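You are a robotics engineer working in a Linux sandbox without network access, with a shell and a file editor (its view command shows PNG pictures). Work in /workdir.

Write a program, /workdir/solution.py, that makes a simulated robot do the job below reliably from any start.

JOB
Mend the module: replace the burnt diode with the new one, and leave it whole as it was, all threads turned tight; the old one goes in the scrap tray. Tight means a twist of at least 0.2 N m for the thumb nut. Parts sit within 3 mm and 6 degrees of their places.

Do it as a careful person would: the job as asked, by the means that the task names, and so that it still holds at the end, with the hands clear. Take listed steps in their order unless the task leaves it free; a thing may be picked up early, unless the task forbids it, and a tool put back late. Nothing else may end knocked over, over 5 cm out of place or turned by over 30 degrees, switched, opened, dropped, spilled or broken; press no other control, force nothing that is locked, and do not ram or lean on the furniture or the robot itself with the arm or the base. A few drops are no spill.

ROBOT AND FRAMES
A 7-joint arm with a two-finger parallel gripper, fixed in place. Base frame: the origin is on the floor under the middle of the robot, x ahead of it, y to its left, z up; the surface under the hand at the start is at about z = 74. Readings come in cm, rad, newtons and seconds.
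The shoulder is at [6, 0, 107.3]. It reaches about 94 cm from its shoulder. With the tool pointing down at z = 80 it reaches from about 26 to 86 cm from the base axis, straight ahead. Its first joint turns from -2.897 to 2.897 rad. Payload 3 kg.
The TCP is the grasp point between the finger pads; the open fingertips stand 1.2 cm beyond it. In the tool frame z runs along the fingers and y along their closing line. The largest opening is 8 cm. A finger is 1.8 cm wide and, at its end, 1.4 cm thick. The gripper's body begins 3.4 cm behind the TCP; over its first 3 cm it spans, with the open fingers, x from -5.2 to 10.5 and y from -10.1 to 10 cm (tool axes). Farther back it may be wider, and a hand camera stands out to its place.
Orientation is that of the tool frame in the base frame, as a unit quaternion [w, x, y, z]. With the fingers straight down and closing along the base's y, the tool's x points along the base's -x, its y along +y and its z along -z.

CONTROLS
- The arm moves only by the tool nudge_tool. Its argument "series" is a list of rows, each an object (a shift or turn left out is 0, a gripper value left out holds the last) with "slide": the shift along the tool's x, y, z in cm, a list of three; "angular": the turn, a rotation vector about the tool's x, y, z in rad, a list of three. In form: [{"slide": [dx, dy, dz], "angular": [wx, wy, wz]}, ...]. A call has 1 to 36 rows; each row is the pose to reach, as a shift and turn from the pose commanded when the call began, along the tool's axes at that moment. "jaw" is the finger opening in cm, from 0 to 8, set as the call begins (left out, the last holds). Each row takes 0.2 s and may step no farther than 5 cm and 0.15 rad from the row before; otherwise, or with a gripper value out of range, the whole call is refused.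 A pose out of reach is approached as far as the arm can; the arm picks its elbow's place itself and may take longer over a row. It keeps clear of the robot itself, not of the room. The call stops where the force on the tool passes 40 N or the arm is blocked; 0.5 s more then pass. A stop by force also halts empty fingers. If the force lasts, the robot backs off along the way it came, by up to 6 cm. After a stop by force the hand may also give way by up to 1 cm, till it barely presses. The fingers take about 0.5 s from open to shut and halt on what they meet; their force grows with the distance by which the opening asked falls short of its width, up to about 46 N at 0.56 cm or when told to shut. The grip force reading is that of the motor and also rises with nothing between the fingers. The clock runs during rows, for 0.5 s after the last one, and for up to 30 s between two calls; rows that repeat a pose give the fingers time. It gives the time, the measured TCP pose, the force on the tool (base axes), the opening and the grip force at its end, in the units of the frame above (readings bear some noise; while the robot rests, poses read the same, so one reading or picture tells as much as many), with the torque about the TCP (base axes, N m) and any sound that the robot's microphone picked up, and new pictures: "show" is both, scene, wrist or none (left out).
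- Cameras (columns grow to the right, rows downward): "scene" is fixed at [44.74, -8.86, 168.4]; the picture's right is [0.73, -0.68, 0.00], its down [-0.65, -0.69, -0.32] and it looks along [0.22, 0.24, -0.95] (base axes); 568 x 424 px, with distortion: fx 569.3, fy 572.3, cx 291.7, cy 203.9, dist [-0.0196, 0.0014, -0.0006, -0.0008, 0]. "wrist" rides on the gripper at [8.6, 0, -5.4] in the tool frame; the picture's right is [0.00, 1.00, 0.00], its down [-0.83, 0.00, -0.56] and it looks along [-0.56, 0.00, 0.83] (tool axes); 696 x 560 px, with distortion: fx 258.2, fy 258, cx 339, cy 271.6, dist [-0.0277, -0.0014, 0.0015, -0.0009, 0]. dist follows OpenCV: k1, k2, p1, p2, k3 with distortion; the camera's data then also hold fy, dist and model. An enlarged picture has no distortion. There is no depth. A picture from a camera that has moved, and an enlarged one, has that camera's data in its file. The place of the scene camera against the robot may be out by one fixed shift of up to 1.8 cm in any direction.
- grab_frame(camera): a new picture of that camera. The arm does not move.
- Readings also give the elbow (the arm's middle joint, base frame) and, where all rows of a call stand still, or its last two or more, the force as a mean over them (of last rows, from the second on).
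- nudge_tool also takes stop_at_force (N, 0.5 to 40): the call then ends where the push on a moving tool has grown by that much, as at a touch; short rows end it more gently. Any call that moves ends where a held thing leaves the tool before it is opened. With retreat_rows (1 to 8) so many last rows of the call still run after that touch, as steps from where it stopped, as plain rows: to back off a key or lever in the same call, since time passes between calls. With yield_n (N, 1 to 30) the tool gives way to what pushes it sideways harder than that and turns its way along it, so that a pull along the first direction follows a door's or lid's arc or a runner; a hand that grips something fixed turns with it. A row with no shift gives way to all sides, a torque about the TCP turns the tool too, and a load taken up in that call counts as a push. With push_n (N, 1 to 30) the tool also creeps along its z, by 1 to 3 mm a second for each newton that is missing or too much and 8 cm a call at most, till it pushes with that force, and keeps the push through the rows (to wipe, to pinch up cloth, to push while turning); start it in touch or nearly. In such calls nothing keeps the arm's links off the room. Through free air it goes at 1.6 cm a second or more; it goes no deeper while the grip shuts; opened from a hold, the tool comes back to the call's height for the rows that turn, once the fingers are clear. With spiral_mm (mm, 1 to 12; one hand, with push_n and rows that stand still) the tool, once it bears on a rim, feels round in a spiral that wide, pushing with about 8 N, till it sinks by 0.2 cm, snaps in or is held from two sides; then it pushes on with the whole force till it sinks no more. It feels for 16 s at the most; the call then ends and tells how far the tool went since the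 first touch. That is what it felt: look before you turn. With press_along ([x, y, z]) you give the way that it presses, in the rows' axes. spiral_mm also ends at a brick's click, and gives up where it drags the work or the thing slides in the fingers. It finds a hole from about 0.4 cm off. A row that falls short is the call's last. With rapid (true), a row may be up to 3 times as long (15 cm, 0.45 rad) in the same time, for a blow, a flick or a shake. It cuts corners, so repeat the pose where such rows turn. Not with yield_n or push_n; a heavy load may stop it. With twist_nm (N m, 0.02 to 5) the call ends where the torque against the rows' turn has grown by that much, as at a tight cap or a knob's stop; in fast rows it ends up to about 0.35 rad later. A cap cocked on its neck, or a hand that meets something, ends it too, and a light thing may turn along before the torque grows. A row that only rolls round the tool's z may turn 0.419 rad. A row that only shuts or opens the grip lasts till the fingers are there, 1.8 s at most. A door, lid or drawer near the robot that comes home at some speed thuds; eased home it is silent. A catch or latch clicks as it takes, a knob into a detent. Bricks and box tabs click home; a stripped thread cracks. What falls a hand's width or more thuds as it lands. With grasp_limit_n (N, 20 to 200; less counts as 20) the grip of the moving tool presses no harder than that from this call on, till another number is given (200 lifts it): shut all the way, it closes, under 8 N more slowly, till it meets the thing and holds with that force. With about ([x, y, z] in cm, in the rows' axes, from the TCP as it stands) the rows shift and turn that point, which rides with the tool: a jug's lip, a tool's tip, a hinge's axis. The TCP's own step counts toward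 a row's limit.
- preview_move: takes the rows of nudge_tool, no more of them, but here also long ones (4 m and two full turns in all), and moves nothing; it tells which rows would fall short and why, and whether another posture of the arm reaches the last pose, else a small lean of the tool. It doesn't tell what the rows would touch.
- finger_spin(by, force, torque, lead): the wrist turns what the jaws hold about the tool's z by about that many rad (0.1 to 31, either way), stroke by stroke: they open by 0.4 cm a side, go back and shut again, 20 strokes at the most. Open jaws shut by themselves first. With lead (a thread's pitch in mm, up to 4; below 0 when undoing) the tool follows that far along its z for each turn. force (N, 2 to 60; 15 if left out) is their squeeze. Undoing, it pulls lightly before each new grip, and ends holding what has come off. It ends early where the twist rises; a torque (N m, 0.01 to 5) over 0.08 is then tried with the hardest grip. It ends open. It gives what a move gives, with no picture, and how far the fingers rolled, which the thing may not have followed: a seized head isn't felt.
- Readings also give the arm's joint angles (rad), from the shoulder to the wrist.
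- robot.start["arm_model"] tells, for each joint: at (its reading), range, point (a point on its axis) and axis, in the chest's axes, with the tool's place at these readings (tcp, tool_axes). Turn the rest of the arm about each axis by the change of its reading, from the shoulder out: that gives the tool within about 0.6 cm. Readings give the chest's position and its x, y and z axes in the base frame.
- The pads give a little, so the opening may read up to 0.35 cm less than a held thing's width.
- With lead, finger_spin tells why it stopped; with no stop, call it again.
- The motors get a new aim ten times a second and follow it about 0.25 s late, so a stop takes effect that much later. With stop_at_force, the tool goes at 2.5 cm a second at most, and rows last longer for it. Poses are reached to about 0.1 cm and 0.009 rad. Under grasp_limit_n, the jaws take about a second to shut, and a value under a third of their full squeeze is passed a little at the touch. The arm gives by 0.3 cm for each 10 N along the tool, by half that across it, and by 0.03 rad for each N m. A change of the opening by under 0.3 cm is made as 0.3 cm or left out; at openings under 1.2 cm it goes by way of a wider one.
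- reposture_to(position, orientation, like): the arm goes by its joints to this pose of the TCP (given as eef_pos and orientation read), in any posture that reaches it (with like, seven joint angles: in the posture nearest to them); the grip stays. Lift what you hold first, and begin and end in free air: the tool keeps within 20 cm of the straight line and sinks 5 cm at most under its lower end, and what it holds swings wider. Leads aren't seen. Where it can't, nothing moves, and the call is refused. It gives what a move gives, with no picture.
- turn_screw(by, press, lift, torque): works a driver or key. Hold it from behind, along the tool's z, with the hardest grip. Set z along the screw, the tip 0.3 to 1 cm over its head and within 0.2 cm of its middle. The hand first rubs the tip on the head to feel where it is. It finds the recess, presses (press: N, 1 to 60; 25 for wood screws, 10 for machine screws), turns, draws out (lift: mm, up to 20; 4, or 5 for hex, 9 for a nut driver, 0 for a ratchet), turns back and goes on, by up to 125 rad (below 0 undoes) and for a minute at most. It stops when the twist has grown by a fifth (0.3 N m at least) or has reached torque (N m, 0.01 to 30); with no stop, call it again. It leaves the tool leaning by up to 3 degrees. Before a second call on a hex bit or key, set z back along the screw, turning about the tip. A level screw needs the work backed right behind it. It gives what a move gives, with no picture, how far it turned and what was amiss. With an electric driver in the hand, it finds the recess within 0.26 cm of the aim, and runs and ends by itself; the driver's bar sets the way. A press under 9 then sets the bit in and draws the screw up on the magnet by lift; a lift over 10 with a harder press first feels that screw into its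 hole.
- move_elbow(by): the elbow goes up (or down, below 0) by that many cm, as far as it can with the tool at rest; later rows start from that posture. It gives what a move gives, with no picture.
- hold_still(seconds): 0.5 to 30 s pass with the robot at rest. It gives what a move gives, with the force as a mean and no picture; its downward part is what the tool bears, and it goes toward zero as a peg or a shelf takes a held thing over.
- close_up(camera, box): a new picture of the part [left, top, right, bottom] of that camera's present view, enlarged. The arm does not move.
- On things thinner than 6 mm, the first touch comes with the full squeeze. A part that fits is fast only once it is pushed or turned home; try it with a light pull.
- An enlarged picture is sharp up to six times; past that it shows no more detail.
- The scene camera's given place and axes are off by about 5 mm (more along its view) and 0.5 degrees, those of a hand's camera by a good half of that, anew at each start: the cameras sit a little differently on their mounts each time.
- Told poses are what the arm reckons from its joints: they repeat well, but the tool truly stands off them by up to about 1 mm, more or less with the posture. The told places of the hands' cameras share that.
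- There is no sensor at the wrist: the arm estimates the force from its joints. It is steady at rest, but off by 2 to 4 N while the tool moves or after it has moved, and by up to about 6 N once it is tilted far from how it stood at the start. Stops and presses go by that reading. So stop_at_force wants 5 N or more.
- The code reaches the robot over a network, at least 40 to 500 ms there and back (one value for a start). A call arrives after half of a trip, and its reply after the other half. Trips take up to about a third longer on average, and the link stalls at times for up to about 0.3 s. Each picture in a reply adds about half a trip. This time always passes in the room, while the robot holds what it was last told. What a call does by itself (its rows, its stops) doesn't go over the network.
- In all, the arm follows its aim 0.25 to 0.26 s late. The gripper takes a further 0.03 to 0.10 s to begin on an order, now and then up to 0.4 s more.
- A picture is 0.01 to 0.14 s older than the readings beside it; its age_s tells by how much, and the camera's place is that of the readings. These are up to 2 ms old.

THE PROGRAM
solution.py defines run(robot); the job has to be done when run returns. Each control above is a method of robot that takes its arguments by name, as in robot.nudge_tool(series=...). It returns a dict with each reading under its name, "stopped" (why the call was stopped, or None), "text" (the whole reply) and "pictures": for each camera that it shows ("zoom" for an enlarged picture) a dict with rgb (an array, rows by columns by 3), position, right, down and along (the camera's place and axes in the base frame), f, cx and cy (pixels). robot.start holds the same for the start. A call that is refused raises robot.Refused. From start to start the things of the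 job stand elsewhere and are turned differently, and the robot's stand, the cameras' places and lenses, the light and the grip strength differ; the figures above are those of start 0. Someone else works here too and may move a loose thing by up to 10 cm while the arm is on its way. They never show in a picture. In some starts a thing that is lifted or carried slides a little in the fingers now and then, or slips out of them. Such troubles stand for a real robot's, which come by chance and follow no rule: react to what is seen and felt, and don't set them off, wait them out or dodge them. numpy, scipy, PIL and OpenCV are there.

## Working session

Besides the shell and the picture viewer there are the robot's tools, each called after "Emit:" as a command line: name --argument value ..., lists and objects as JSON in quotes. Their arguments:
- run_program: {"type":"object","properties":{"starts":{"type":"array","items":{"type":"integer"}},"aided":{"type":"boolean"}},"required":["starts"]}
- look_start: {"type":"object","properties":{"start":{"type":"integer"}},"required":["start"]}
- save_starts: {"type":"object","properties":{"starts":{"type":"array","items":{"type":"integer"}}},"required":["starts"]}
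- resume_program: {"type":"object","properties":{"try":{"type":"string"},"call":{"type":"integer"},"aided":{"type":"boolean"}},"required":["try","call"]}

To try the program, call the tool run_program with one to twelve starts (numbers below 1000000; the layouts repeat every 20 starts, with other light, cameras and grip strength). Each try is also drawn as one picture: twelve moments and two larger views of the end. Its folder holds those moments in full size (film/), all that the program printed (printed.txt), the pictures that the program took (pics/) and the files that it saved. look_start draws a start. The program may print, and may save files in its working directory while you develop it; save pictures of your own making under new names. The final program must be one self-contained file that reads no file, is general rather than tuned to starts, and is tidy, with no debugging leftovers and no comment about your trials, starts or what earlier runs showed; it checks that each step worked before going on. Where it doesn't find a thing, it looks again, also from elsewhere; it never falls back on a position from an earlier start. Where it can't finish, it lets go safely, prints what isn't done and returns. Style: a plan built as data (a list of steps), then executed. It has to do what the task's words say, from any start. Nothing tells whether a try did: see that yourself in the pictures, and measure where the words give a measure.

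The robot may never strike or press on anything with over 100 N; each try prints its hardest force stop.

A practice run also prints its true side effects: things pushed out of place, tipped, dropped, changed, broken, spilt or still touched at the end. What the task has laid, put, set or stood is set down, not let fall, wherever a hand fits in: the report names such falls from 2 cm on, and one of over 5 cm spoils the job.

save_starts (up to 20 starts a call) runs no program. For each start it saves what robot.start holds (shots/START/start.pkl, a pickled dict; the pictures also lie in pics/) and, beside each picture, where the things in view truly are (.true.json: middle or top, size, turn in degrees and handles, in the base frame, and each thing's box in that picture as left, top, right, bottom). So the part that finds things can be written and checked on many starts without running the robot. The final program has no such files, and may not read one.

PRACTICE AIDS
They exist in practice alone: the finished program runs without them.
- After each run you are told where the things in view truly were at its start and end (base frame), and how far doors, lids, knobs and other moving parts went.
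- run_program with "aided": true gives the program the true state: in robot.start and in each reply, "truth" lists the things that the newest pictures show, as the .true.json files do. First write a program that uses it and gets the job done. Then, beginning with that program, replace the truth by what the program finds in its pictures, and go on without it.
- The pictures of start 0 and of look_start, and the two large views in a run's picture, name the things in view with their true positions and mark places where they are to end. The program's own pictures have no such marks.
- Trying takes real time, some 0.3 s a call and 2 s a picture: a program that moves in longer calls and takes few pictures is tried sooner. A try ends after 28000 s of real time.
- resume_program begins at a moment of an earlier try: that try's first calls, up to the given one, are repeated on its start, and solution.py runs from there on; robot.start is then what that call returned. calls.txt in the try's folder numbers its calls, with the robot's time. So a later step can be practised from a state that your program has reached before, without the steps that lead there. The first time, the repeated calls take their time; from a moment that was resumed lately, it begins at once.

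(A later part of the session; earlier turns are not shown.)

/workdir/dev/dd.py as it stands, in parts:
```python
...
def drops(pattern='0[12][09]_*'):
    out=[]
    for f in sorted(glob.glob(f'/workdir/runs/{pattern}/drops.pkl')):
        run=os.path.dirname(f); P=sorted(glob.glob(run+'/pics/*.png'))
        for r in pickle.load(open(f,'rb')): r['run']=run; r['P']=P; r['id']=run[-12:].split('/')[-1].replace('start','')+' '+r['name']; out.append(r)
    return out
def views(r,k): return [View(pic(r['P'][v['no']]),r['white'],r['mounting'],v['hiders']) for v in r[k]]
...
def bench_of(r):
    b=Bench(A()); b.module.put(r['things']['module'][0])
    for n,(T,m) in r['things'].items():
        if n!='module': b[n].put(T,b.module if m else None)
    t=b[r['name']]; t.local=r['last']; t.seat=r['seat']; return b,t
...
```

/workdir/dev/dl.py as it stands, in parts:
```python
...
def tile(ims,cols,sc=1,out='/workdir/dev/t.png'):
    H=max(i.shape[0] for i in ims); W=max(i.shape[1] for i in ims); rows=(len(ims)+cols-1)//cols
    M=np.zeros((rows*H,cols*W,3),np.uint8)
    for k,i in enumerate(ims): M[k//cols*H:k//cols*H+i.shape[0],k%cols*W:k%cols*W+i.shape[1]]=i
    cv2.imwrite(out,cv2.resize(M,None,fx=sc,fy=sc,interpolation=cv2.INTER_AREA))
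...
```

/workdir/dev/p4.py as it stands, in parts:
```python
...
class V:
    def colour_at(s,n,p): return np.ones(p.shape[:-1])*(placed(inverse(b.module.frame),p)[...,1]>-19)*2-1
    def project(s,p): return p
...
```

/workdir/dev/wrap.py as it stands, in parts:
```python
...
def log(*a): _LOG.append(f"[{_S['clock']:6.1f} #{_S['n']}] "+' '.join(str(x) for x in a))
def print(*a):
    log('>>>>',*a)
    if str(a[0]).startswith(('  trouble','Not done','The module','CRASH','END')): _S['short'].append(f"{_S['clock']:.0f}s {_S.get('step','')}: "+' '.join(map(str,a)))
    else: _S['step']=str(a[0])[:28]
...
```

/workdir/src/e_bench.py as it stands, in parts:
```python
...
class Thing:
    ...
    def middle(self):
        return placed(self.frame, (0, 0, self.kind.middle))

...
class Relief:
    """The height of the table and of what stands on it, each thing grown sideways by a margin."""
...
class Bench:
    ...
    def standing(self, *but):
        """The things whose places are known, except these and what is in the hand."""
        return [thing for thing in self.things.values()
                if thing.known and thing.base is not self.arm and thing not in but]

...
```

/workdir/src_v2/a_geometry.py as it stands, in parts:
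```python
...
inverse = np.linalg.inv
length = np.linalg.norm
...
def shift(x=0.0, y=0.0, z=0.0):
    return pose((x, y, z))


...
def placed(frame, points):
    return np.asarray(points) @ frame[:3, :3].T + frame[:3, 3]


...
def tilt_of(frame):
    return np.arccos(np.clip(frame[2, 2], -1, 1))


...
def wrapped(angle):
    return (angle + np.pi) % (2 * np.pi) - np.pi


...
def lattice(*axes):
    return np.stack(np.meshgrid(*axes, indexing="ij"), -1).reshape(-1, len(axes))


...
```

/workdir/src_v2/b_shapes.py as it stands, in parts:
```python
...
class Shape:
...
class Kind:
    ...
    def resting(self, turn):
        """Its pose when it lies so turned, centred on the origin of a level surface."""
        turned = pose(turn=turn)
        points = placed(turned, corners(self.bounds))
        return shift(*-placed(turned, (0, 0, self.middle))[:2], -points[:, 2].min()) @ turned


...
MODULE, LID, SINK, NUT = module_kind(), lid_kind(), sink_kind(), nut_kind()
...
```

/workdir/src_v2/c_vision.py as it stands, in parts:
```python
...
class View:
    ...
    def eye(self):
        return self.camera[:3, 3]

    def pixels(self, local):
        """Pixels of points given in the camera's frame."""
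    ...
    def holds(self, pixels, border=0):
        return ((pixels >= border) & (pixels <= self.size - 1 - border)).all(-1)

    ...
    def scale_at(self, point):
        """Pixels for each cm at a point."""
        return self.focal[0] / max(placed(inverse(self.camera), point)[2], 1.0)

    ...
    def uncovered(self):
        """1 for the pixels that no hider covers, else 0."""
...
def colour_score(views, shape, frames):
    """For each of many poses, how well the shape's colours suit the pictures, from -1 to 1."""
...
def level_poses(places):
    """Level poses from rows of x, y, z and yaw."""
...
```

```bash
cd /workdir && cat dev/dd.py dev/wrap.py dev/mk.sh dev/dl.py dev/drop.py dev/ed.py dev/show.sh; cat dev/e10.py
```

```text
import sys; sys.path.insert(0,'/workdir/dev')
from dl import *
def drops(pattern='0[12][09]_*'):
    out=[]
    for f in sorted(glob.glob(f'/workdir/runs/{pattern}/drops.pkl')):
        run=os.path.dirname(f); P=sorted(glob.glob(run+'/pics/*.png'))
        for r in pickle.load(open(f,'rb')): r['run']=run; r['P']=P; r['id']=run[-12:].split('/')[-1].replace('start','')+' '+r['name']; out.append(r)
    return out
def views(r,k): return [View(pic(r['P'][v['no']]),r['white'],r['mounting'],v['hiders']) for v in r[k]]
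class A: frame=np.eye(4); opening=8
def bench_of(r):
    b=Bench(A()); b.module.put(r['things']['module'][0])
    for n,(T,m) in r['things'].items():
        if n!='module': b[n].put(T,b.module if m else None)
    t=b[r['name']]; t.local=r['last']; t.seat=r['seat']; return b,t
if __name__=='__main__':
    D=drops('020*'); ims=[]
    for r in D:
        im=cv2.imread(r['P'][r[sys.argv[1]][0]['no']]); im=(255*(im/255)**0.75).astype(np.uint8); cv2.putText(im,r['id'],(5,35),0,1.2,(0,0,255),3); ims.append(im)
    tile(ims,6,0.36)


# ======================= development wrapper =======================
import sys as _sys, time as _time, pickle as _pickle, traceback as _tb
np.set_printoptions(precision=2, suppress=True, linewidth=220)
_LOG=[]; _S=dict(clock=0,truth={},pics=0,calls=[],short=[],job=None,n=0)
def log(*a): _LOG.append(f"[{_S['clock']:6.1f} #{_S['n']}] "+' '.join(str(x) for x in a))
def print(*a):
    log('>>>>',*a)
    if str(a[0]).startswith(('  trouble','Not done','The module','CRASH','END')): _S['short'].append(f"{_S['clock']:.0f}s {_S.get('step','')}: "+' '.join(map(str,a)))
    else: _S['step']=str(a[0])[:28]
def _who(k=2):
    f=_sys._getframe(k); out=[]
    while f and len(out)<3:
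        if f.f_code.co_name[0]!='<': out.append(f.f_code.co_name)
        f=f.f_back
    return '<'.join(out)
def _six(T): return np.r_[T[:3,3],np.degrees(turn_of(T))]
_fp=fit_pose
def fit_pose(views,shape,guess,spread,hiders=(),pivot=None):
    t=_time.process_time(); T,s=_fp(views,shape,guess,spread,hiders,pivot)
    P=shift(*guess[:3,3]) if pivot is None else pivot
    log('fit',_who(),'pic',[getattr(v,'no',None) for v in views],f'share {s:.2f} change',_six(inverse(P)@T@inverse(guess)@P),f'{_time.process_time()-t:.1f}s'); return T,s
_sc=search_colours
def search_colours(views,shape,place,spread,lying=np.eye(4),trials=1000):
    T,s=_sc(views,shape,place,spread,lying,trials)
    if s>0.3: log('   colours',_who(),[getattr(v,'no',None) for v in views],f'{s:.2f}',_six(T))
    return T,s
_vi=View.__init__
def _vinit(self,picture,*a,**k): _vi(self,picture,*a,**k); self.no=picture.get('no')
View.__init__=_vinit
_NAMES={'module':'upturned module','lid':'diode box lid','first nut':'thumb nut','second nut':'thumb nut','new diode':'diode','holder':'diode holder'}
_put=Thing.put
def _tput(self,frame,base=None):
    _put(self,frame,base); c=placed(frame,(0,0,3.15) if self.name=='module' else self.kind.bounds.mean(0))
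    ts=_S['truth'].get(_NAMES.get(self.name,self.name),[]); out=''
    if ts:
        t=min(ts,key=lambda t:length(c-t['centre'])); out=f"err {c-t['centre']} yaw {np.degrees(wrapped(yaw_of(frame)-np.radians(t['yaw']))):.1f} tilt {t['tilt']}"
    log('  put',self.name,_who(),'hand' if base is not None else '',_six(frame),out)
Thing.put=_tput
class _Rec:
    def __init__(s,r):
        s.r=r; s.Refused=r.Refused; s.start=r.start; s.note('start',{},r.start)
    def note(s,name,kw,rep):
        _S['clock']=rep.get('clock',_S['clock'])
        for cam,p in rep.get('pictures',{}).items(): p['no']=_S['pics']; _S['pics']+=1
        if rep.get('truth'):
            _S['truth']={}
            for t in rep['truth']:
                if 'centre' in t: _S['truth'].setdefault(t['name'],[]).append(t)
        _S['calls'].append((name,kw,{**rep,'pictures':{c:{k:v for k,v in p.items() if k!='rgb'} for c,p in rep.get('pictures',{}).items()}}))
        if name not in('start','grab_frame','close_up'):
            extra=rep['text'].split('chest axes')[-1].split('\n',1)[1:]
            extra=[l for l in ''.join(extra).split('\n') if l and not l.startswith('stops so far')]
            log('    ',name[:6],_who(5),len(kw.get('series',[])),{k:v for k,v in kw.items() if k!='series'},np.array(rep['eef_pos']),'F',rep['wrist_force'],'w',rep['grip_width'],rep['finger_force'],'q7',rep['joint angles'][6],*[e[:110] for e in extra])
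            _S['last']=len(_LOG)-1
    def __getattr__(s,name):
        def call(**kw):
            _S['n']+=1
            if _S['n']>1500: raise SystemError('too many calls')
            rep=getattr(s.r,name)(**kw); s.note(name,kw,rep); return rep
        return call
_ord=Arm._order
def _order(self,control,aim=None,**k):
    r=_ord(self,control,aim,**k)
    if aim is not None and length((self.frame-aim)[:3,3])>0.17: _LOG[_S['last']]+=f" MISS {(self.frame-aim)[:3,3]}"
    return r
Arm._order=_order
_ji=Job.__init__
def _jinit(self,robot): _ji(self,robot); _S['job']=self
Job.__init__=_jinit
_run=run
def run(robot,folder='.'):
    try: _run(_Rec(robot))
    except Exception: print('CRASH',_tb.format_exc()[-900:])
    finally:
        j=_S['job']
        if j: log('mounting',_six(j.eyes.mounting),j.eyes.white)
        print('END',f'cpu {_time.process_time():.0f}s')
        open(folder+'/log.txt','w').write('\n'.join(_LOG)+'\n'); _pickle.dump(_S['calls'],open(folder+'/calls.pkl','wb'))
        _sys.stdout.write('\n'.join(_S['short'])[-2200:]+'\n')
#!/bin/bash
cd /workdir; cat src/*.py $1 dev/wrap.py > solution.py; python -c "import ast;ast.parse(open('solution.py').read())"
import sys, glob, json, pickle, os, time
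import numpy as np, cv2
np.set_printoptions(precision=3, suppress=True, linewidth=200)
def source(upto='z'):
    return ''.join(open(f).read() for f in sorted(glob.glob('/workdir/src/*.py')) if os.path.basename(f)[0]<=upto)
exec(compile(source(),'src','exec'),globals())
def pic(path):
    path=path[:-4] if path.endswith('.png') else path
    d=json.load(open(path+'.json')); d['rgb']=cv2.imread(path+'.png')[...,::-1].copy(); return d
def overlay(view,items,hiders=(),k=1):
    im=np.clip(255*(view.rgb/255)**0.7,0,255).astype(np.uint8)[...,::-1].copy()
    if k!=1: im=cv2.resize(im,None,fx=k,fy=k,interpolation=cv2.INTER_CUBIC)
    for shape,T in items:
        s=EdgeScan(view,shape,inverse(view.camera)@T,0.1,hiders)
        if not len(s.points): continue
        m,w=s.nearest(np.zeros(len(s.points)),0.025)
        for p,ww in zip(s.start,w):
            cv2.circle(im,tuple(np.rint(((p+.5)*k-.5)*8).astype(int).tolist()),9,(0,255,0) if ww>0.12 else (0,0,255),-1,cv2.LINE_AA,3)
    return im
def tile(ims,cols,sc=1,out='/workdir/dev/t.png'):
    H=max(i.shape[0] for i in ims); W=max(i.shape[1] for i in ims); rows=(len(ims)+cols-1)//cols
    M=np.zeros((rows*H,cols*W,3),np.uint8)
    for k,i in enumerate(ims): M[k//cols*H:k//cols*H+i.shape[0],k%cols*W:k%cols*W+i.shape[1]]=i
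    cv2.imwrite(out,cv2.resize(M,None,fx=sc,fy=sc,interpolation=cv2.INTER_AREA))
def tp(x,y,yaw,z=74): return shift(x,y,z)@spin(np.radians(yaw))
def fit_dims(make,p0,obs,rounds=(0.15,0.08,0.04,0.025,0.025),hiders=()):
    """obs: list of (view, pose); make(**p)->Shape"""
    keys=list(p0); p=np.array([p0[k] for k in keys],float)
    mk=lambda p: make(**dict(zip(keys,p)))
    for w in rounds:
      for it in range(2):
        sh=mk(p); A=np.eye(len(p))*1.0; b=np.zeros(len(p)); fs=[]
        ds=[]
        for k in range(len(p)):
            e=np.eye(len(p))[k]*1e-5; ds.append((mk(p+e).points-sh.points)/1e-5)
        for v,T in obs:
            L=inverse(v.camera)@T; s=EdgeScan(v,sh,L,4*w,hiders)
            if not len(s.points): continue
            idx=[np.flatnonzero((sh.points==q).all(1))[0] for q in s.points]
            m,wt=s.nearest(np.zeros(len(idx)),w); fs.append((wt>.12).mean())
            J=np.column_stack([((v.pixels(placed(L,s.points+1e-3*d[idx]))-s.start)*s.across).sum(1)*1e3 for d in ds])
            W=J.T*wt/max(w*s.scale,1)**2; A+=W@J; b+=W@m
        p+=np.linalg.solve(A,b)
    print({k:round(float(x),3) for k,x in zip(keys,p)},np.array(fs))
    return mk(p)

# ---- practice only: lets carried things fall
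import os as _os, pickle as _pk
_D=dict(rows=None,rng=None,plan=None)
_follow=Arm.follow
def _dfollow(self,tools,**options):
    if self.carrying and _D['rows'] is not None and not options:
        if _D['rows']<len(tools):
            k=_D['rows']; _D['rows']=None
            if k: _follow(self,tools[:k])
            self.carrying=False; log('!!!! DROP',_S['job'].bench.held.name,self.frame[:3,3])
            _follow(self,[self.aim]*2,jaw=min(8,self.opening+1.5)); _follow(self,tools[k:k+2]); raise Trouble('induced drop')
        _D['rows']-=len(tools)
    return _follow(self,tools,**options)
Arm.follow=_dfollow
def sub(f,a,b):
    f=f if '/' in f else [x for x in __import__('glob').glob('/workdir/src/*.py') if x.split('/')[-1].startswith(f)][0]
    s=open(f).read(); assert s.count(a)==1,(f,s.count(a),a); open(f,'w').write(s.replace(a,b))
def between(f,start,end,new):
    f=f if '/' in f else [x for x in __import__('glob').glob('/workdir/src/*.py') if x.split('/')[-1].startswith(f)][0]
    s=open(f).read(); assert s.count(start)==1,(f,s.count(start),start); i=s.index(start); j=s.index(end,i+1) if end else len(s); open(f,'w').write(s[:i]+new+s[j:])
#!/bin/bash
# show.sh folder from to n
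sed -n "/$2/,/$3/p" $( [ -d runs/$1 ] && echo runs/$1 || echo dev/fk/$1 )/log.txt | sed 's/nudge_ _send<//; s/follow<//; s/<attempt//; s/the force on the tool changed by as much as was asked.*/touch/; s/  */ /g' | cut -c1-${5:-200} | awk '/fit check_in_hand/{c++; if(c%3!=1 && SH=="") next} {print}' SH=$SH | head -${4:-80}

# ---- practice only: lets carried things fall
import os as _os, pickle as _pk
_D=dict(rows=None,rng=None,plan=None)
_follow=Arm.follow
def _dfollow(self,tools,**options):
    if self.carrying and _D['rows'] is not None and not options:
        if _D['rows']<len(tools):
            k=_D['rows']; _D['rows']=None
            if k: _follow(self,tools[:k])
            self.carrying=False; log('!!!! DROP',_S['job'].bench.held.name,self.frame[:3,3])
            _follow(self,[self.aim]*2,jaw=min(8,self.opening+1.5)); _follow(self,tools[k:k+2]); raise Trouble('induced drop')
        _D['rows']-=len(tools)
    return _follow(self,tools,**options)
Arm.follow=_dfollow
def run(robot):
    job=Job(robot); b,e=job.bench,job.eyes; rng=np.random.default_rng(int(abs(sum(robot.start['eef_pos'])*1000))); data=[]
    def keep(v): return dict(no=v.no,hiders=v.hiders)
    def fall(action,thing,lo,hi):
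        _D['rows']=int(rng.integers(lo,hi))
        try: action(thing); _D['rows']=None; return True
        except Trouble as t:
            if 'induced' not in str(t) and 'slipped' not in str(t): raise
        _D['rows']=None; job.recover(); last=thing.frame; point=thing.middle*(1,1,0)+TABLE*UP; rec=dict(name=thing.name,last=last,wide=[],mid=[],close=[],white=e.white['wrist'],mounting=e.mounting)
        for turn in (-0.6,0.9):
            b.travel(b.lookout(point,18,bearing(point)+turn)); rec['wide'].append(keep(e.wide())); rec['mid'].append(keep(e.close(point+corners(block(15,15,0,3)))))
        name={'first nut':'thumb nut','second nut':'thumb nut','lid':'diode box lid','heat sink':'heat sink','burnt diode':'burnt diode'}.get(thing.name,'diode')
        taken=[t.middle for t in b.standing() if t.kind is thing.kind]
        ts=[t for t in _S['truth'].get(name,[]) if all(length(t['centre']-m)>1.0 for m in taken)]
        if not ts: _S['short'].append(thing.name+' gone'); return True
        t=min(ts,key=lambda t:length(t['centre']-point)); c=np.array(t['centre']); rec['truth']=t
        rec['things']={n:(x.frame,x.base is b.module) for n,x in b.things.items() if x.known}; rec['seat']=thing.seat
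        thing.put(shift(*c-UP*thing.kind.bounds[1,2]/2)@spin(np.radians(t['yaw'])))
        for turn in (-0.6,0.9):
            st=b.lookout(c,10,bearing(c)+turn)
            if st is not None: b.travel(st); rec['close'].append(keep(e._close_round(thing,c)))
        L=placed(inverse(b.module.frame),c); data.append(rec); _pk.dump(data,open('drops.pkl','wb'))
        _S['short'].append(f"{thing.name[:7]} {np.round(L,1)} t{t['tilt']} d{length((c-point)[:2]):.0f}")
        big=thing.kind in (LID,SINK)
        return not (abs(L[0])<7+4*big and abs(L[1])<3+2*big and (big or thing.kind is NUT))
    job.survey(); job.locate(b['scrap tray']); job.locate(b['new diode'])
    for n in ('first nut','second nut'): job.take_off_nut(b[n])
    if rng.random()<.3: job.put_aside(b['lid'])
    elif not fall(job.put_aside,b['lid'],11,24): return
    job.read_sink()
    if not fall(job.put_aside,b['heat sink'],10,24): return
    job.read_diodes()
    for n in ('burnt diode','sound diode','other sound diode'): fall(job.scrap,b[n],4,22)
    fall(lambda t:job.fit(t,24),b['new diode'],4,34)
```

```bash
cd /workdir && ls runs | wc -l && for f in runs/*/log.txt; do grep -H -E "trouble: it slipped|has turned in" $f | head -3 | while read l; do n=$(echo "$l" | sed 's/.*#\([0-9]*\)\].*/\1/'); s=$(awk -v n="#$n]" '/>>>> [a-z]/{st=$0} index($0,n){print st; exit}' $f | sed 's/.*>>>> //'); w=$(grep -F "#$n]" $f | grep -E "nudge|finger" | head -1 | sed 's/.*_send<//; s/follow<//' | cut -c1-75); echo "$(dirname $f | cut -c6-) #$n | $s | $w"; done; done
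```

```text
74
009_start12 #120 | take off the lid | move 6 {} [79.99 15.7  81.65] F [-2.4, 0.7, -1.1] w 0.0 37.7 q7 -1.255
016_start24 #55 | take off the first thumb nut | [ 308.9 #55] >>>>   trouble: the first nut has turned in the fingers
016_start24 #60 | take off the first thumb nut | [ 318.4 #60] >>>>   trouble: the first nut has turned in the fingers
016_start25 #233 | screw the second thumb nut on tight | move 7 {} [46.17 52.41 78.25] F [0.5, -0.5, 0.0] w 0.0 38.2 q7 -1.211 stopp
016_start32 #112 | take off the heat sink | travel 16 {} [57.26  7.43 79.58] F [-0.7, 0.3, -1.4] w 0.0 28.7 q7 -0.182 s
```

```bash
cd /workdir && cat > dev/q1.py <<'E'
from dd import *
for r in drops():
    b,t=bench_of(r); tr=r['truth']; L=placed(inverse(b.module.frame),np.array(tr['centre']))
    print(r['id'][:28].ljust(28),np.round(L,1),'tilt',tr['tilt'],'d',round(length((t.middle-tr['centre'])[:2]),1),'from h',round(t.middle[2]-74,1),len(r['close']))
E
cd dev && python q1.py
```

```text
019_0 first nut              [-5.   0.   6.7] tilt 0 d 0.5 from h 9.0 2
019_0 second nut             [11.1 -0.9  1.3] tilt 180 d 3.8 from h 8.1 2
019_0 lid                    [0.1 0.  3.8] tilt 0 d 0.1 from h 8.3 2
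019_1 first nut              [-3.7 -0.4  6.7] tilt 90 d 0.2 from h 9.0 2
019_1 second nut             [10.9 -0.7  1.3] tilt 180 d 3.4 from h 8.1 2
019_1 lid                    [-0.1 -0.   3.8] tilt 0 d 0.2 from h 8.3 2
019_10 first nut             [-5.1 -0.   6.7] tilt 0 d 0.4 from h 8.9 2
019_10 second nut            [ 5.5 -1.7  6.1] tilt 0 d 0.7 from h 8.1 2
019_10 lid                   [-0.3 -0.1  3.8] tilt 0 d 0.2 from h 8.3 2
019_11 first nut             [-5.  -0.9  6.5] tilt 50 d 0.8 from h 8.7 2
019_11 second nut            [ 5.5 -1.7  6.1] tilt 0 d 0.4 from h 8.1 2
019_11 lid                   [-0.1  0.   3.8] tilt 0 d 0.2 from h 8.2 2
019_13 first nut             [-5.   0.   6.7] tilt 0 d 0.5 from h 9.0 2
019_13 second nut            [12.  -0.6  1.3] tilt 180 d 4.3 from h 8.0 2
019_13 lid                   [ 0.  -0.   3.8] tilt 0 d 0.1 from h 8.3 2
019_2 first nut              [-5.  -0.   6.7] tilt 0 d 0.4 from h 9.1 2
019_2 second nut             [11.  -0.6  1.3] tilt 180 d 3.5 from h 8.1 2
019_2 lid                    [-0.  -0.   3.8] tilt 0 d 0.0 from h 8.3 2
019_3 first nut              [-5.   0.   6.7] tilt 0 d 0.5 from h 9.0 2
019_3 second nut             [13.1 -0.6  1.3] tilt 180 d 5.3 from h 8.1 2
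019_3 lid                    [0.  0.  3.8] tilt 0 d 0.0 from h 8.2 2
019_4 first nut              [-8.8 -8.9  1.3] tilt 180 d 9.1 from h 9.0 2
019_4 second nut             [ 4.5 -1.6  6.3] tilt 10 d 0.6 from h 8.1 2
019_4 lid                    [ 0.  -0.   3.8] tilt 0 d 0.1 from h 8.0 2
019_6 first nut              [-5.   0.1  6.7] tilt 0 d 0.5 from h 8.9 2
019_6 second nut             [ 8.1 -5.3  1.9] tilt 90 d 5.2 from h 8.0 2
019_6 lid                    [-0.  -0.   3.8] tilt 0 d 0.0 from h 8.3 2
019_7 first nut              [-5.   0.   6.7] tilt 0 d 0.6 from h 9.1 2
019_7 second nut             [10.4 -0.7  1.3] tilt 180 d 2.9 from h 8.1 2
019_7 lid                    [ 0.1 -0.1  3.8] tilt 0 d 0.1 from h 8.3 2
019_8 first nut              [-5.  -0.   6.7] tilt 0 d 0.5 from h 9.0 2
019_8 second nut             [12.2 -0.2  1.3] tilt 180 d 4.6 from h 8.1 2
019_8 lid                    [0.  0.  3.8] tilt 0 d 0.0 from h 8.3 2
019_9 first nut              [-4.1  0.3  6.5] tilt 47 d 1.3 from h 8.7 2
019_9 second nut             [12.7 -0.3  1.3] tilt 180 d 4.9 from h 8.1 2
019_9 lid                    [ 0.1 -0.   3.8] tilt 0 d 0.2 from h 8.1 2
020_1 heat sink              [ 2.6 -4.2  2.1] tilt 90 d 2.6 from h 7.4 2
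020_10 lid                   [ 0.7 -7.3  3. ] tilt 6 d 3.9 from h 6.8 2
020_10 heat sink             [-0.3 -5.7  5. ] tilt 6 d 4.0 from h 6.3 2
020_11 lid                   [12.6 -3.6  3.7] tilt 1 d 3.6 from h 7.8 2
020_11 heat sink             [-2.4 -3.8  2.1] tilt 90 d 3.0 from h 7.3 2
020_13 heat sink             [-0.4 -3.5  2.1] tilt 90 d 2.8 from h 7.9 2
020_2 lid                    [18.  -2.6  3.4] tilt 15 d 2.6 from h 6.2 2
020_2 heat sink              [-7.  -6.5  2.7] tilt 0 d 3.8 from h 5.6 2
020_2 burnt diode            [ 0.3 -0.9  2.6] tilt 83 d 0.9 from h 6.5 2
020_2 sound diode            [-0.6  6.9  1.2] tilt 90 d 8.7 from h 9.3 2
020_2 other sound diode      [ 9.4 -0.6  1.2] tilt 90 d 5.6 from h 8.5 2
020_2 new diode              [-21.5 -10.6   0.6] tilt 90 d 1.8 from h 4.5 2
020_3 heat sink              [ 6.8 -5.3  1.2] tilt 180 d 4.6 from h 7.9 2
020_3 burnt diode            [13.2  1.1  1.2] tilt 90 d 5.5 from h 6.8 2
020_3 sound diode            [-2.5 -1.4  2.5] tilt 74 d 1.4 from h 5.5 2
020_3 other sound diode      [12.7  8.3  1.9] tilt 180 d 7.3 from h 8.0 2
020_3 new diode              [-1.7  0.5  2.7] tilt 51 d 1.8 from h 9.2 2
020_4 lid                    [ 9.1 -4.5  4.7] tilt 22 d 3.9 from h 9.3 2
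020_6 lid                    [ 4.5 -4.4  5. ] tilt 33 d 4.3 from h 9.3 2
020_7 lid                    [6.6 0.2 4.7] tilt 27 d 4.8 from h 9.3 2
020_9 lid                    [ 8.5 -2.2  4.4] tilt 19 d 3.5 from h 9.3 2
```

```bash
cd /workdir && cp -r src src_v3 && cd dev && python - <<'E'
from dd import *
D=drops('020*'); ims=[]
for i in (0,1,2,9,12,16):
    r=D[i]
    for k in (0,1):
        im=cv2.imread(r['P'][r['wide'][k]['no']]); im=(255*(im/255)**0.75).astype(np.uint8); cv2.putText(im,r['id'],(5,35),0,1.2,(0,0,255),3); ims.append(im)
tile(ims,4,0.56)
E
```

```text
(no output)
```

View /workdir/dev/t.png

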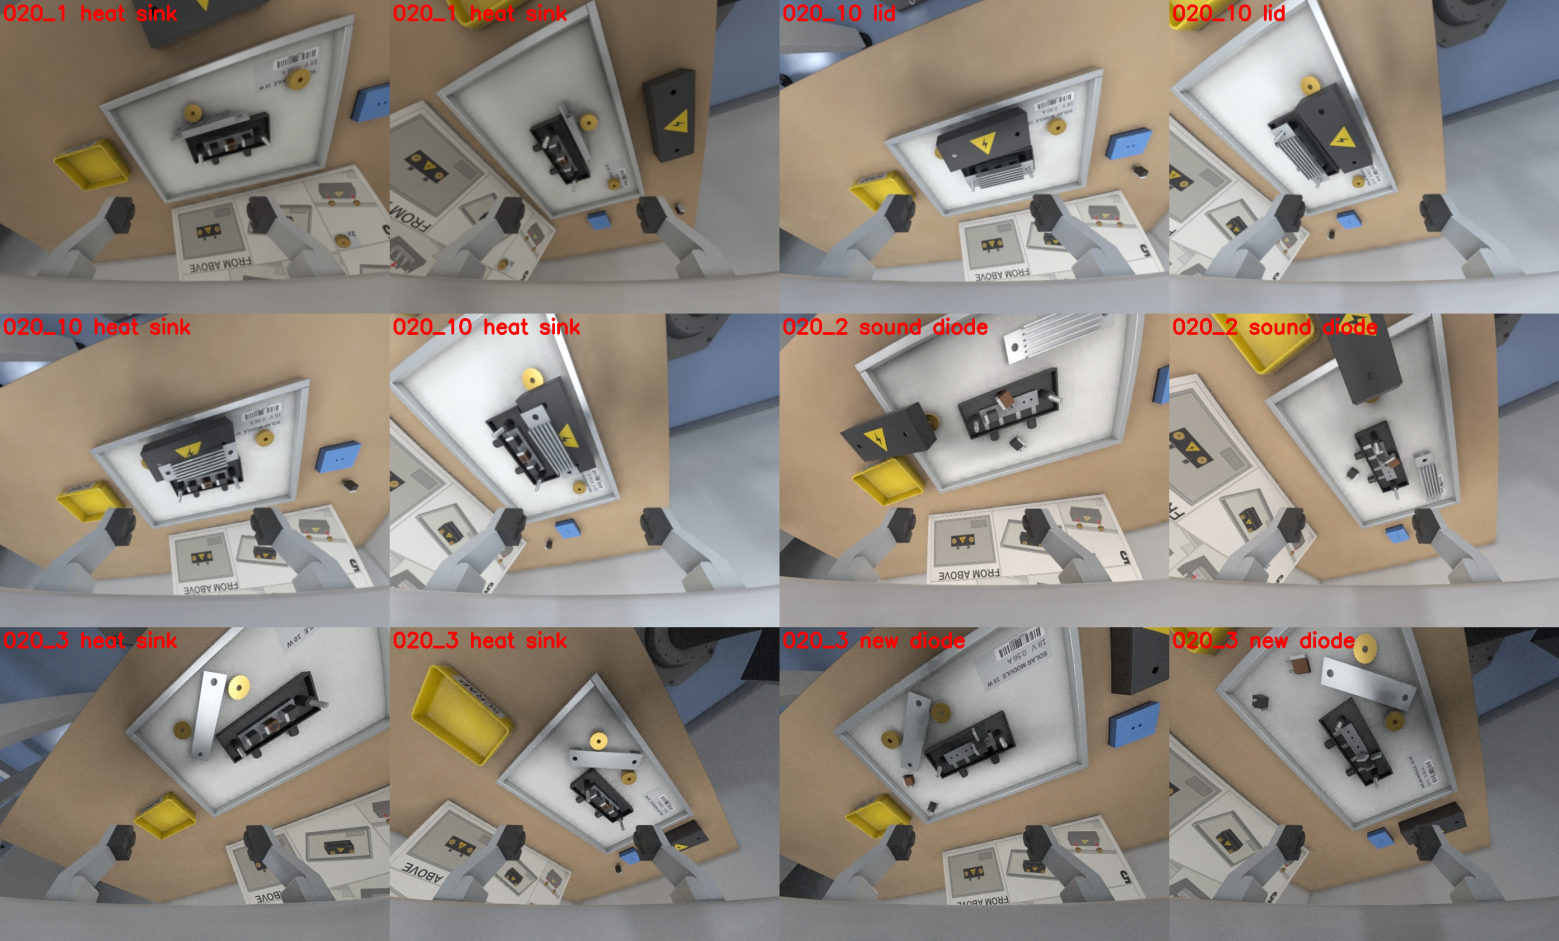

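```bash
cd /workdir/dev && cat > s1.py <<'E'
from dd import *
EDGE_BINS=8
def _edge_gaps(self):
    if not hasattr(self,'_gaps'):
        level=np.log(cv2.GaussianBlur(self.rgb,(0,0),1.1)+25)
        dx,dy=(cv2.Sobel(level,cv2.CV_32F,*o)*500 for o in ((1,0),(0,1)))
        edges=(cv2.Canny(dx.astype(np.int16),dy.astype(np.int16),P['lo']*4000,P['hi']*4000,L2gradient=True)>0)&(self.uncovered()>0)
        way=np.arctan2(2*(dx*dy).sum(2),(dx*dx-dy*dy).sum(2))+np.pi
        self._gaps=np.array([cv2.distanceTransform((~(edges&(np.abs(wrapped(way-a))<0.6))).astype(np.uint8),cv2.DIST_L2,3) for a in np.arange(8)*np.pi/4])
        self._near={}; self._e=edges
    return self._gaps
def edge_map(self,w):
    g=_edge_gaps(self); w=round(w,0) if w>2 else 1.5
    if w not in self._near:
        near=1/(1+(g/w)**2); self._near[w]=near-P['sub']*near.mean(0)
    return self._near[w]
P=dict(lo=0.012,hi=0.025,sub=0.8,cw=0.3)
def edge_score(views,shape,frames,width,most):
    every=slice(None,None,len(shape.points)//most+1)
    points,directions,normals,rounded=shape.points[every],shape.directions[every],shape.normals[every],shape.rounded[every]
    total,count=0.0,1e-6
    for view in views:
        local=(inverse(view.camera)@frames).astype(np.float32)
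        turns=local[:,:3,:3].transpose(0,2,1)
        at=points.astype(np.float32)@turns+local[:,None,:3,3]
        sight=-np.einsum('nij,nj->ni',turns,local[:,:3,3]); sight/=length(sight,axis=1,keepdims=True)
        facing=np.maximum(sight@normals[:,0].T,sight@normals[:,1].T)
        shown=np.where(rounded,facing<0.16*length(sight[:,:2],axis=1,keepdims=True),facing>0.08)
        d=directions.astype(np.float32)@turns
        run=d[...,:2]*at[...,2:]-at[...,:2]*d[...,2:]
        bins=np.rint(np.arctan2(run[...,1],run[...,0])*8/np.pi).astype(int)%8
        px=view.pixels(at); c,r=np.moveaxis(np.clip(np.rint(px).astype(int),0,view.size-1),-1,0)
        m=edge_map(view,width*view.scale_at(np.median(frames[:,:3,3],0)))
        total+=(m[bins,r,c]*shown*view.holds(px)).sum(1); count+=shown.sum(1)
    return total/count
def colour_score2(views, shape, frames,most):
    every=sum(len(p[1]) for p in shape.patches)//most+1
    sh=Shape(patches=[(c,p[len(p[:every])//2::every],n,a*len(p)/len(p[len(p[:every])//2::every])) for c,p,n,a in shape.patches])
    return colour_score(views,sh,frames)
def likeness(views,shape,frames,width,most):
    return np.concatenate([P['cw']*colour_score2(views,shape,f,most/2)+edge_score(views,shape,f,width,most) for f in np.array_split(frames,len(frames)//2000+1)]) if 0 else np.concatenate([P['cw']*colour_score2(views,shape,f,most//2)+edge_score(views,shape,f,width,most) for f in np.array_split(frames,len(frames)//2000+1)])
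def poses(numbers):
    f=np.tile(np.eye(4),(len(numbers),1,1)); f[:,:3,3]=numbers[:,:3]; f[:,:3,:3]=Rotation.from_rotvec(numbers[:,3:]).as_matrix(); return f
def strewn(relief,kind,spots,random):
    out=[]
    slopes=lattice(*[np.array([0,.1,-.1,.25,-.25,.45,-.45,.7,-.7])]*2)
    for rest in kind.rests:
        lying=kind.resting(rest); box=np.sort(placed(lying,kind.bounds),0); foot=lattice(*[np.linspace(a,b,int((b-a)/0.9)+2) for a,b in box.T[:2]],[0.])
        fr=level_poses(np.column_stack([spots,np.zeros(len(spots)),random.uniform(-np.pi,np.pi,len(spots))]))
        h=relief.at(foot@fr[:,:3,:3].transpose(0,2,1)+fr[:,None,:3,3])
        mids=np.array([(h-(foot[:,:2]@s).astype(np.float32)).max(1) for s in slopes])
        k=(mids+0.2*length(slopes,axis=1,keepdims=True)).argmin(0); fr[:,2,3]=mids[k,np.arange(len(k))]
        s=np.arctan(slopes[k]); out.append(fr@poses(np.column_stack([np.zeros((len(k),3)),s[:,1],-s[:,0],0*k]))@lying)
    return np.vstack(out)
def distinct(kind,frames,scores,count,apart):
    marks=np.array([(0,0,0),(0,0,kind.bounds[1,2]),(kind.bounds[1,0]*(kind is not NUT),0,0)])
    order=np.argsort(-scores)[:3000]; frames=frames[order]; m=marks@frames[:,:3,:3].transpose(0,2,1)+frames[:,None,:3,3]; free=np.ones(len(frames),bool); out=[]
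    while len(out)<count and free.any():
        i=free.argmax(); out.append(i); free&=length(m-m[i],axis=2).max(1)>apart
    return frames[out],scores[order][out]
def climb(views,kind,frames,width):
    random=np.random.default_rng(0); mid=shift(z=kind.bounds[1,2]/2); size=kind.bounds[1]-kind.bounds[0]
    spread=np.r_[1,1,1,2.5/np.hypot(size[[1,2,0]],size[[2,0,1]])]*0.7
    for step,keep in zip(width*0.75**np.arange(8),(40,30,20,12,8,6,5,4)):
        tr=frames[:,None]@mid@poses(np.vstack([np.zeros(6),random.normal(0,step,(P.get('n',120),6))*spread*(random.random((P.get('n',120),6))<0.6)]))@inverse(mid)
        sc=likeness(views,kind.shape,tr.reshape(-1,4,4),step*0.7,150).reshape(len(frames),-1)
        frames,scores=distinct(kind,tr[np.arange(len(tr)),sc.argmax(1)],sc.max(1),keep,1.0)
    return frames,scores
def search(b,thing,views,point,reach,n=8000):
    kind=thing.kind; random=np.random.default_rng(0); relief=Relief(b.standing(thing))
    spots=point+random.uniform(-reach,reach,(60000,3)); spots[:,2]=relief.at(spots)+min(kind.middle,0.9)
    ev=np.max([v.colour_at(kind.colour,v.project(spots)) for v in views],0) if kind not in (LID,SINK) else np.ones(len(spots))
    spots=spots[ev>0][:n*(2 if kind in (LID,SINK) else 1)//2]
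    if not len(spots): return [],[]
    fr=strewn(relief,kind,spots[:,:2],random)
    width=0.25+0.05*kind.bounds[1,0]
    sc=likeness(views,kind.shape,fr,width,80)
    fr,sc=distinct(kind,fr,sc,60,1.0)
    return climb(views,kind,fr,width)
q=np.pi/2
SINK.rests=LID.rests=((0,0,0),(q,0,0),(-q,0,0),(np.pi,0,0))
def err(r,kind,T):
    tr=r['truth']; c=placed(T,kind.bounds.mean(0)); t=np.degrees(tilt_of(T))
    dt=abs(t-tr['tilt']) if kind is not NUT else min(abs(t-tr['tilt']),abs(180-t-tr['tilt']))
    return length(c-tr['centre']),dt
if __name__=='__main__':
    D=drops('020*')+drops('019*')[:int(sys.argv[2])]
    for r in D:
        b,t=bench_of(r); V=views(r,sys.argv[1]); t0=time.process_time()
        fr,sc=search(b,t,V,t.middle,10)
        print(r['id'][:22].ljust(22),f'{time.process_time()-t0:.0f}s',' | '.join('%.2f d%.1f t%.0f'%(s,*err(r,t.kind,T)) for T,s in zip(fr,sc)),flush=True)
E
python s1.py wide 6
```

```text
020_1 heat sink        4s 0.79 d9.1 t2 | 0.79 d7.2 t12 | 0.77 d7.2 t3 | 0.76 d7.8 t12
020_10 lid             3s 0.92 d0.3 t1 | 0.89 d0.3 t167 | 0.86 d0.3 t168 | 0.75 d0.4 t161
020_10 heat sink       4s 0.79 d0.3 t2 | 0.78 d0.3 t10 | 0.78 d3.1 t103 | 0.77 d4.1 t108
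020_11 lid             3s 0.84 d0.2 t1 | 0.82 d0.3 t177 | 0.78 d0.1 t177 | 0.63 d1.8 t108
020_11 heat sink       3s 0.80 d8.7 t12 | 0.78 d9.0 t12 | 0.77 d11.9 t39 | 0.77 d13.5 t29
020_13 heat sink       3s 0.84 d14.1 t41 | 0.82 d13.6 t41 | 0.81 d14.2 t41 | 0.80 d14.4 t41
020_2 lid              3s 0.87 d0.1 t1 | 0.85 d0.2 t152 | 0.82 d0.3 t151 | 0.67 d0.4 t158
020_2 heat sink        4s 0.85 d0.4 t4 | 0.84 d0.4 t15 | 0.80 d5.3 t91 | 0.79 d6.7 t91
020_2 burnt diode      3s 0.58 d9.2 t3 | 0.57 d3.3 t40 | 0.57 d4.8 t24 | 0.57 d3.2 t14
020_2 sound diode      3s 0.70 d0.3 t30 | 0.66 d0.9 t11 | 0.62 d9.8 t36 | 0.62 d0.4 t4
020_2 other sound diod 3s 0.64 d3.6 t3 | 0.63 d4.4 t8 | 0.61 d5.4 t20 | 0.60 d6.5 t20
020_2 new diode        3s 0.75 d0.2 t7 | 0.68 d1.1 t3 | 0.65 d0.3 t6 | 0.63 d0.9 t87
020_3 heat sink        4s 0.85 d15.3 t50 | 0.85 d14.9 t43 | 0.84 d15.7 t45 | 0.82 d15.5 t51
020_3 burnt diode      4s 0.63 d8.3 t36 | 0.62 d7.1 t15 | 0.62 d0.1 t6 | 0.61 d8.1 t5
020_3 sound diode      4s 0.67 d6.3 t16 | 0.62 d2.3 t30 | 0.61 d1.4 t22 | 0.61 d1.0 t17
020_3 other sound diod 4s 0.66 d13.7 t101 | 0.65 d12.9 t95 | 0.63 d12.4 t90 | 0.63 d16.0 t74
020_3 new diode        4s 0.63 d3.3 t16 | 0.63 d3.4 t79 | 0.61 d3.5 t37 | 0.60 d3.5 t26
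020_4 lid              4s 0.79 d0.2 t1 | 0.78 d0.2 t138 | 0.72 d0.1 t134 | 0.65 d1.8 t77
020_6 lid              4s 0.87 d0.2 t116 | 0.85 d0.1 t3 | 0.84 d0.3 t117 | 0.71 d1.0 t36
020_7 lid              4s 0.59 d3.2 t86 | 0.58 d3.8 t75 | 0.51 d2.6 t60 | 0.49 d3.3 t51
020_9 lid              4s 0.59 d0.3 t7 | 0.51 d0.4 t134 | 0.49 d1.7 t86 | 0.48 d2.1 t88
019_0 first nut        3s 0.71 d0.1 t11 | 0.60 d5.3 t81 | 0.57 d4.2 t84 | 0.56 d9.8 t14
019_0 second nut       3s 0.71 d0.8 t15 | 0.65 d11.7 t73 | 0.61 d11.8 t71 | 0.53 d12.8 t78
019_0 lid              4s 0.45 d2.8 t157 | 0.41 d3.1 t168 | 0.40 d4.7 t84 | 0.36 d4.3 t70
019_1 first nut        2s 0.72 d8.7 t88 | 0.70 d0.1 t1 | 0.69 d0.2 t2 | 0.56 d3.2 t1
019_1 second nut       3s 0.72 d11.0 t72 | 0.70 d0.8 t14 | 0.63 d10.7 t69 | 0.62 d10.2 t77
019_1 lid              4s 0.36 d4.5 t58 | 0.34 d5.0 t91 | 0.31 d3.7 t170 | 0.30 d4.7 t119
```

```bash
cd /workdir/dev && python - <<'E'
from s1 import *
D=drops('020*'); ims=[]
for i in (8,10,14,16):
    r=D[i]
    for k in (0,1):
        v=views(r,'close')[k]; im=np.clip(255*(v.rgb/255)**0.6,0,255).astype(np.uint8)[...,::-1].copy(); cv2.putText(im,r['id'],(5,35),0,1.2,(0,0,255),3); ims.append(im)
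for i in (16,1):
  for k in (0,1):
    v=views(D[i],'mid')[k]; edge_map(v,3); im=np.clip(255*(v.rgb/255)**0.6,0,255).astype(np.uint8)[...,::-1].copy(); im[v._e]=(0,255,0); ims.append(im)
tile(ims,4,0.56)
E
```

```text
(no output)
```

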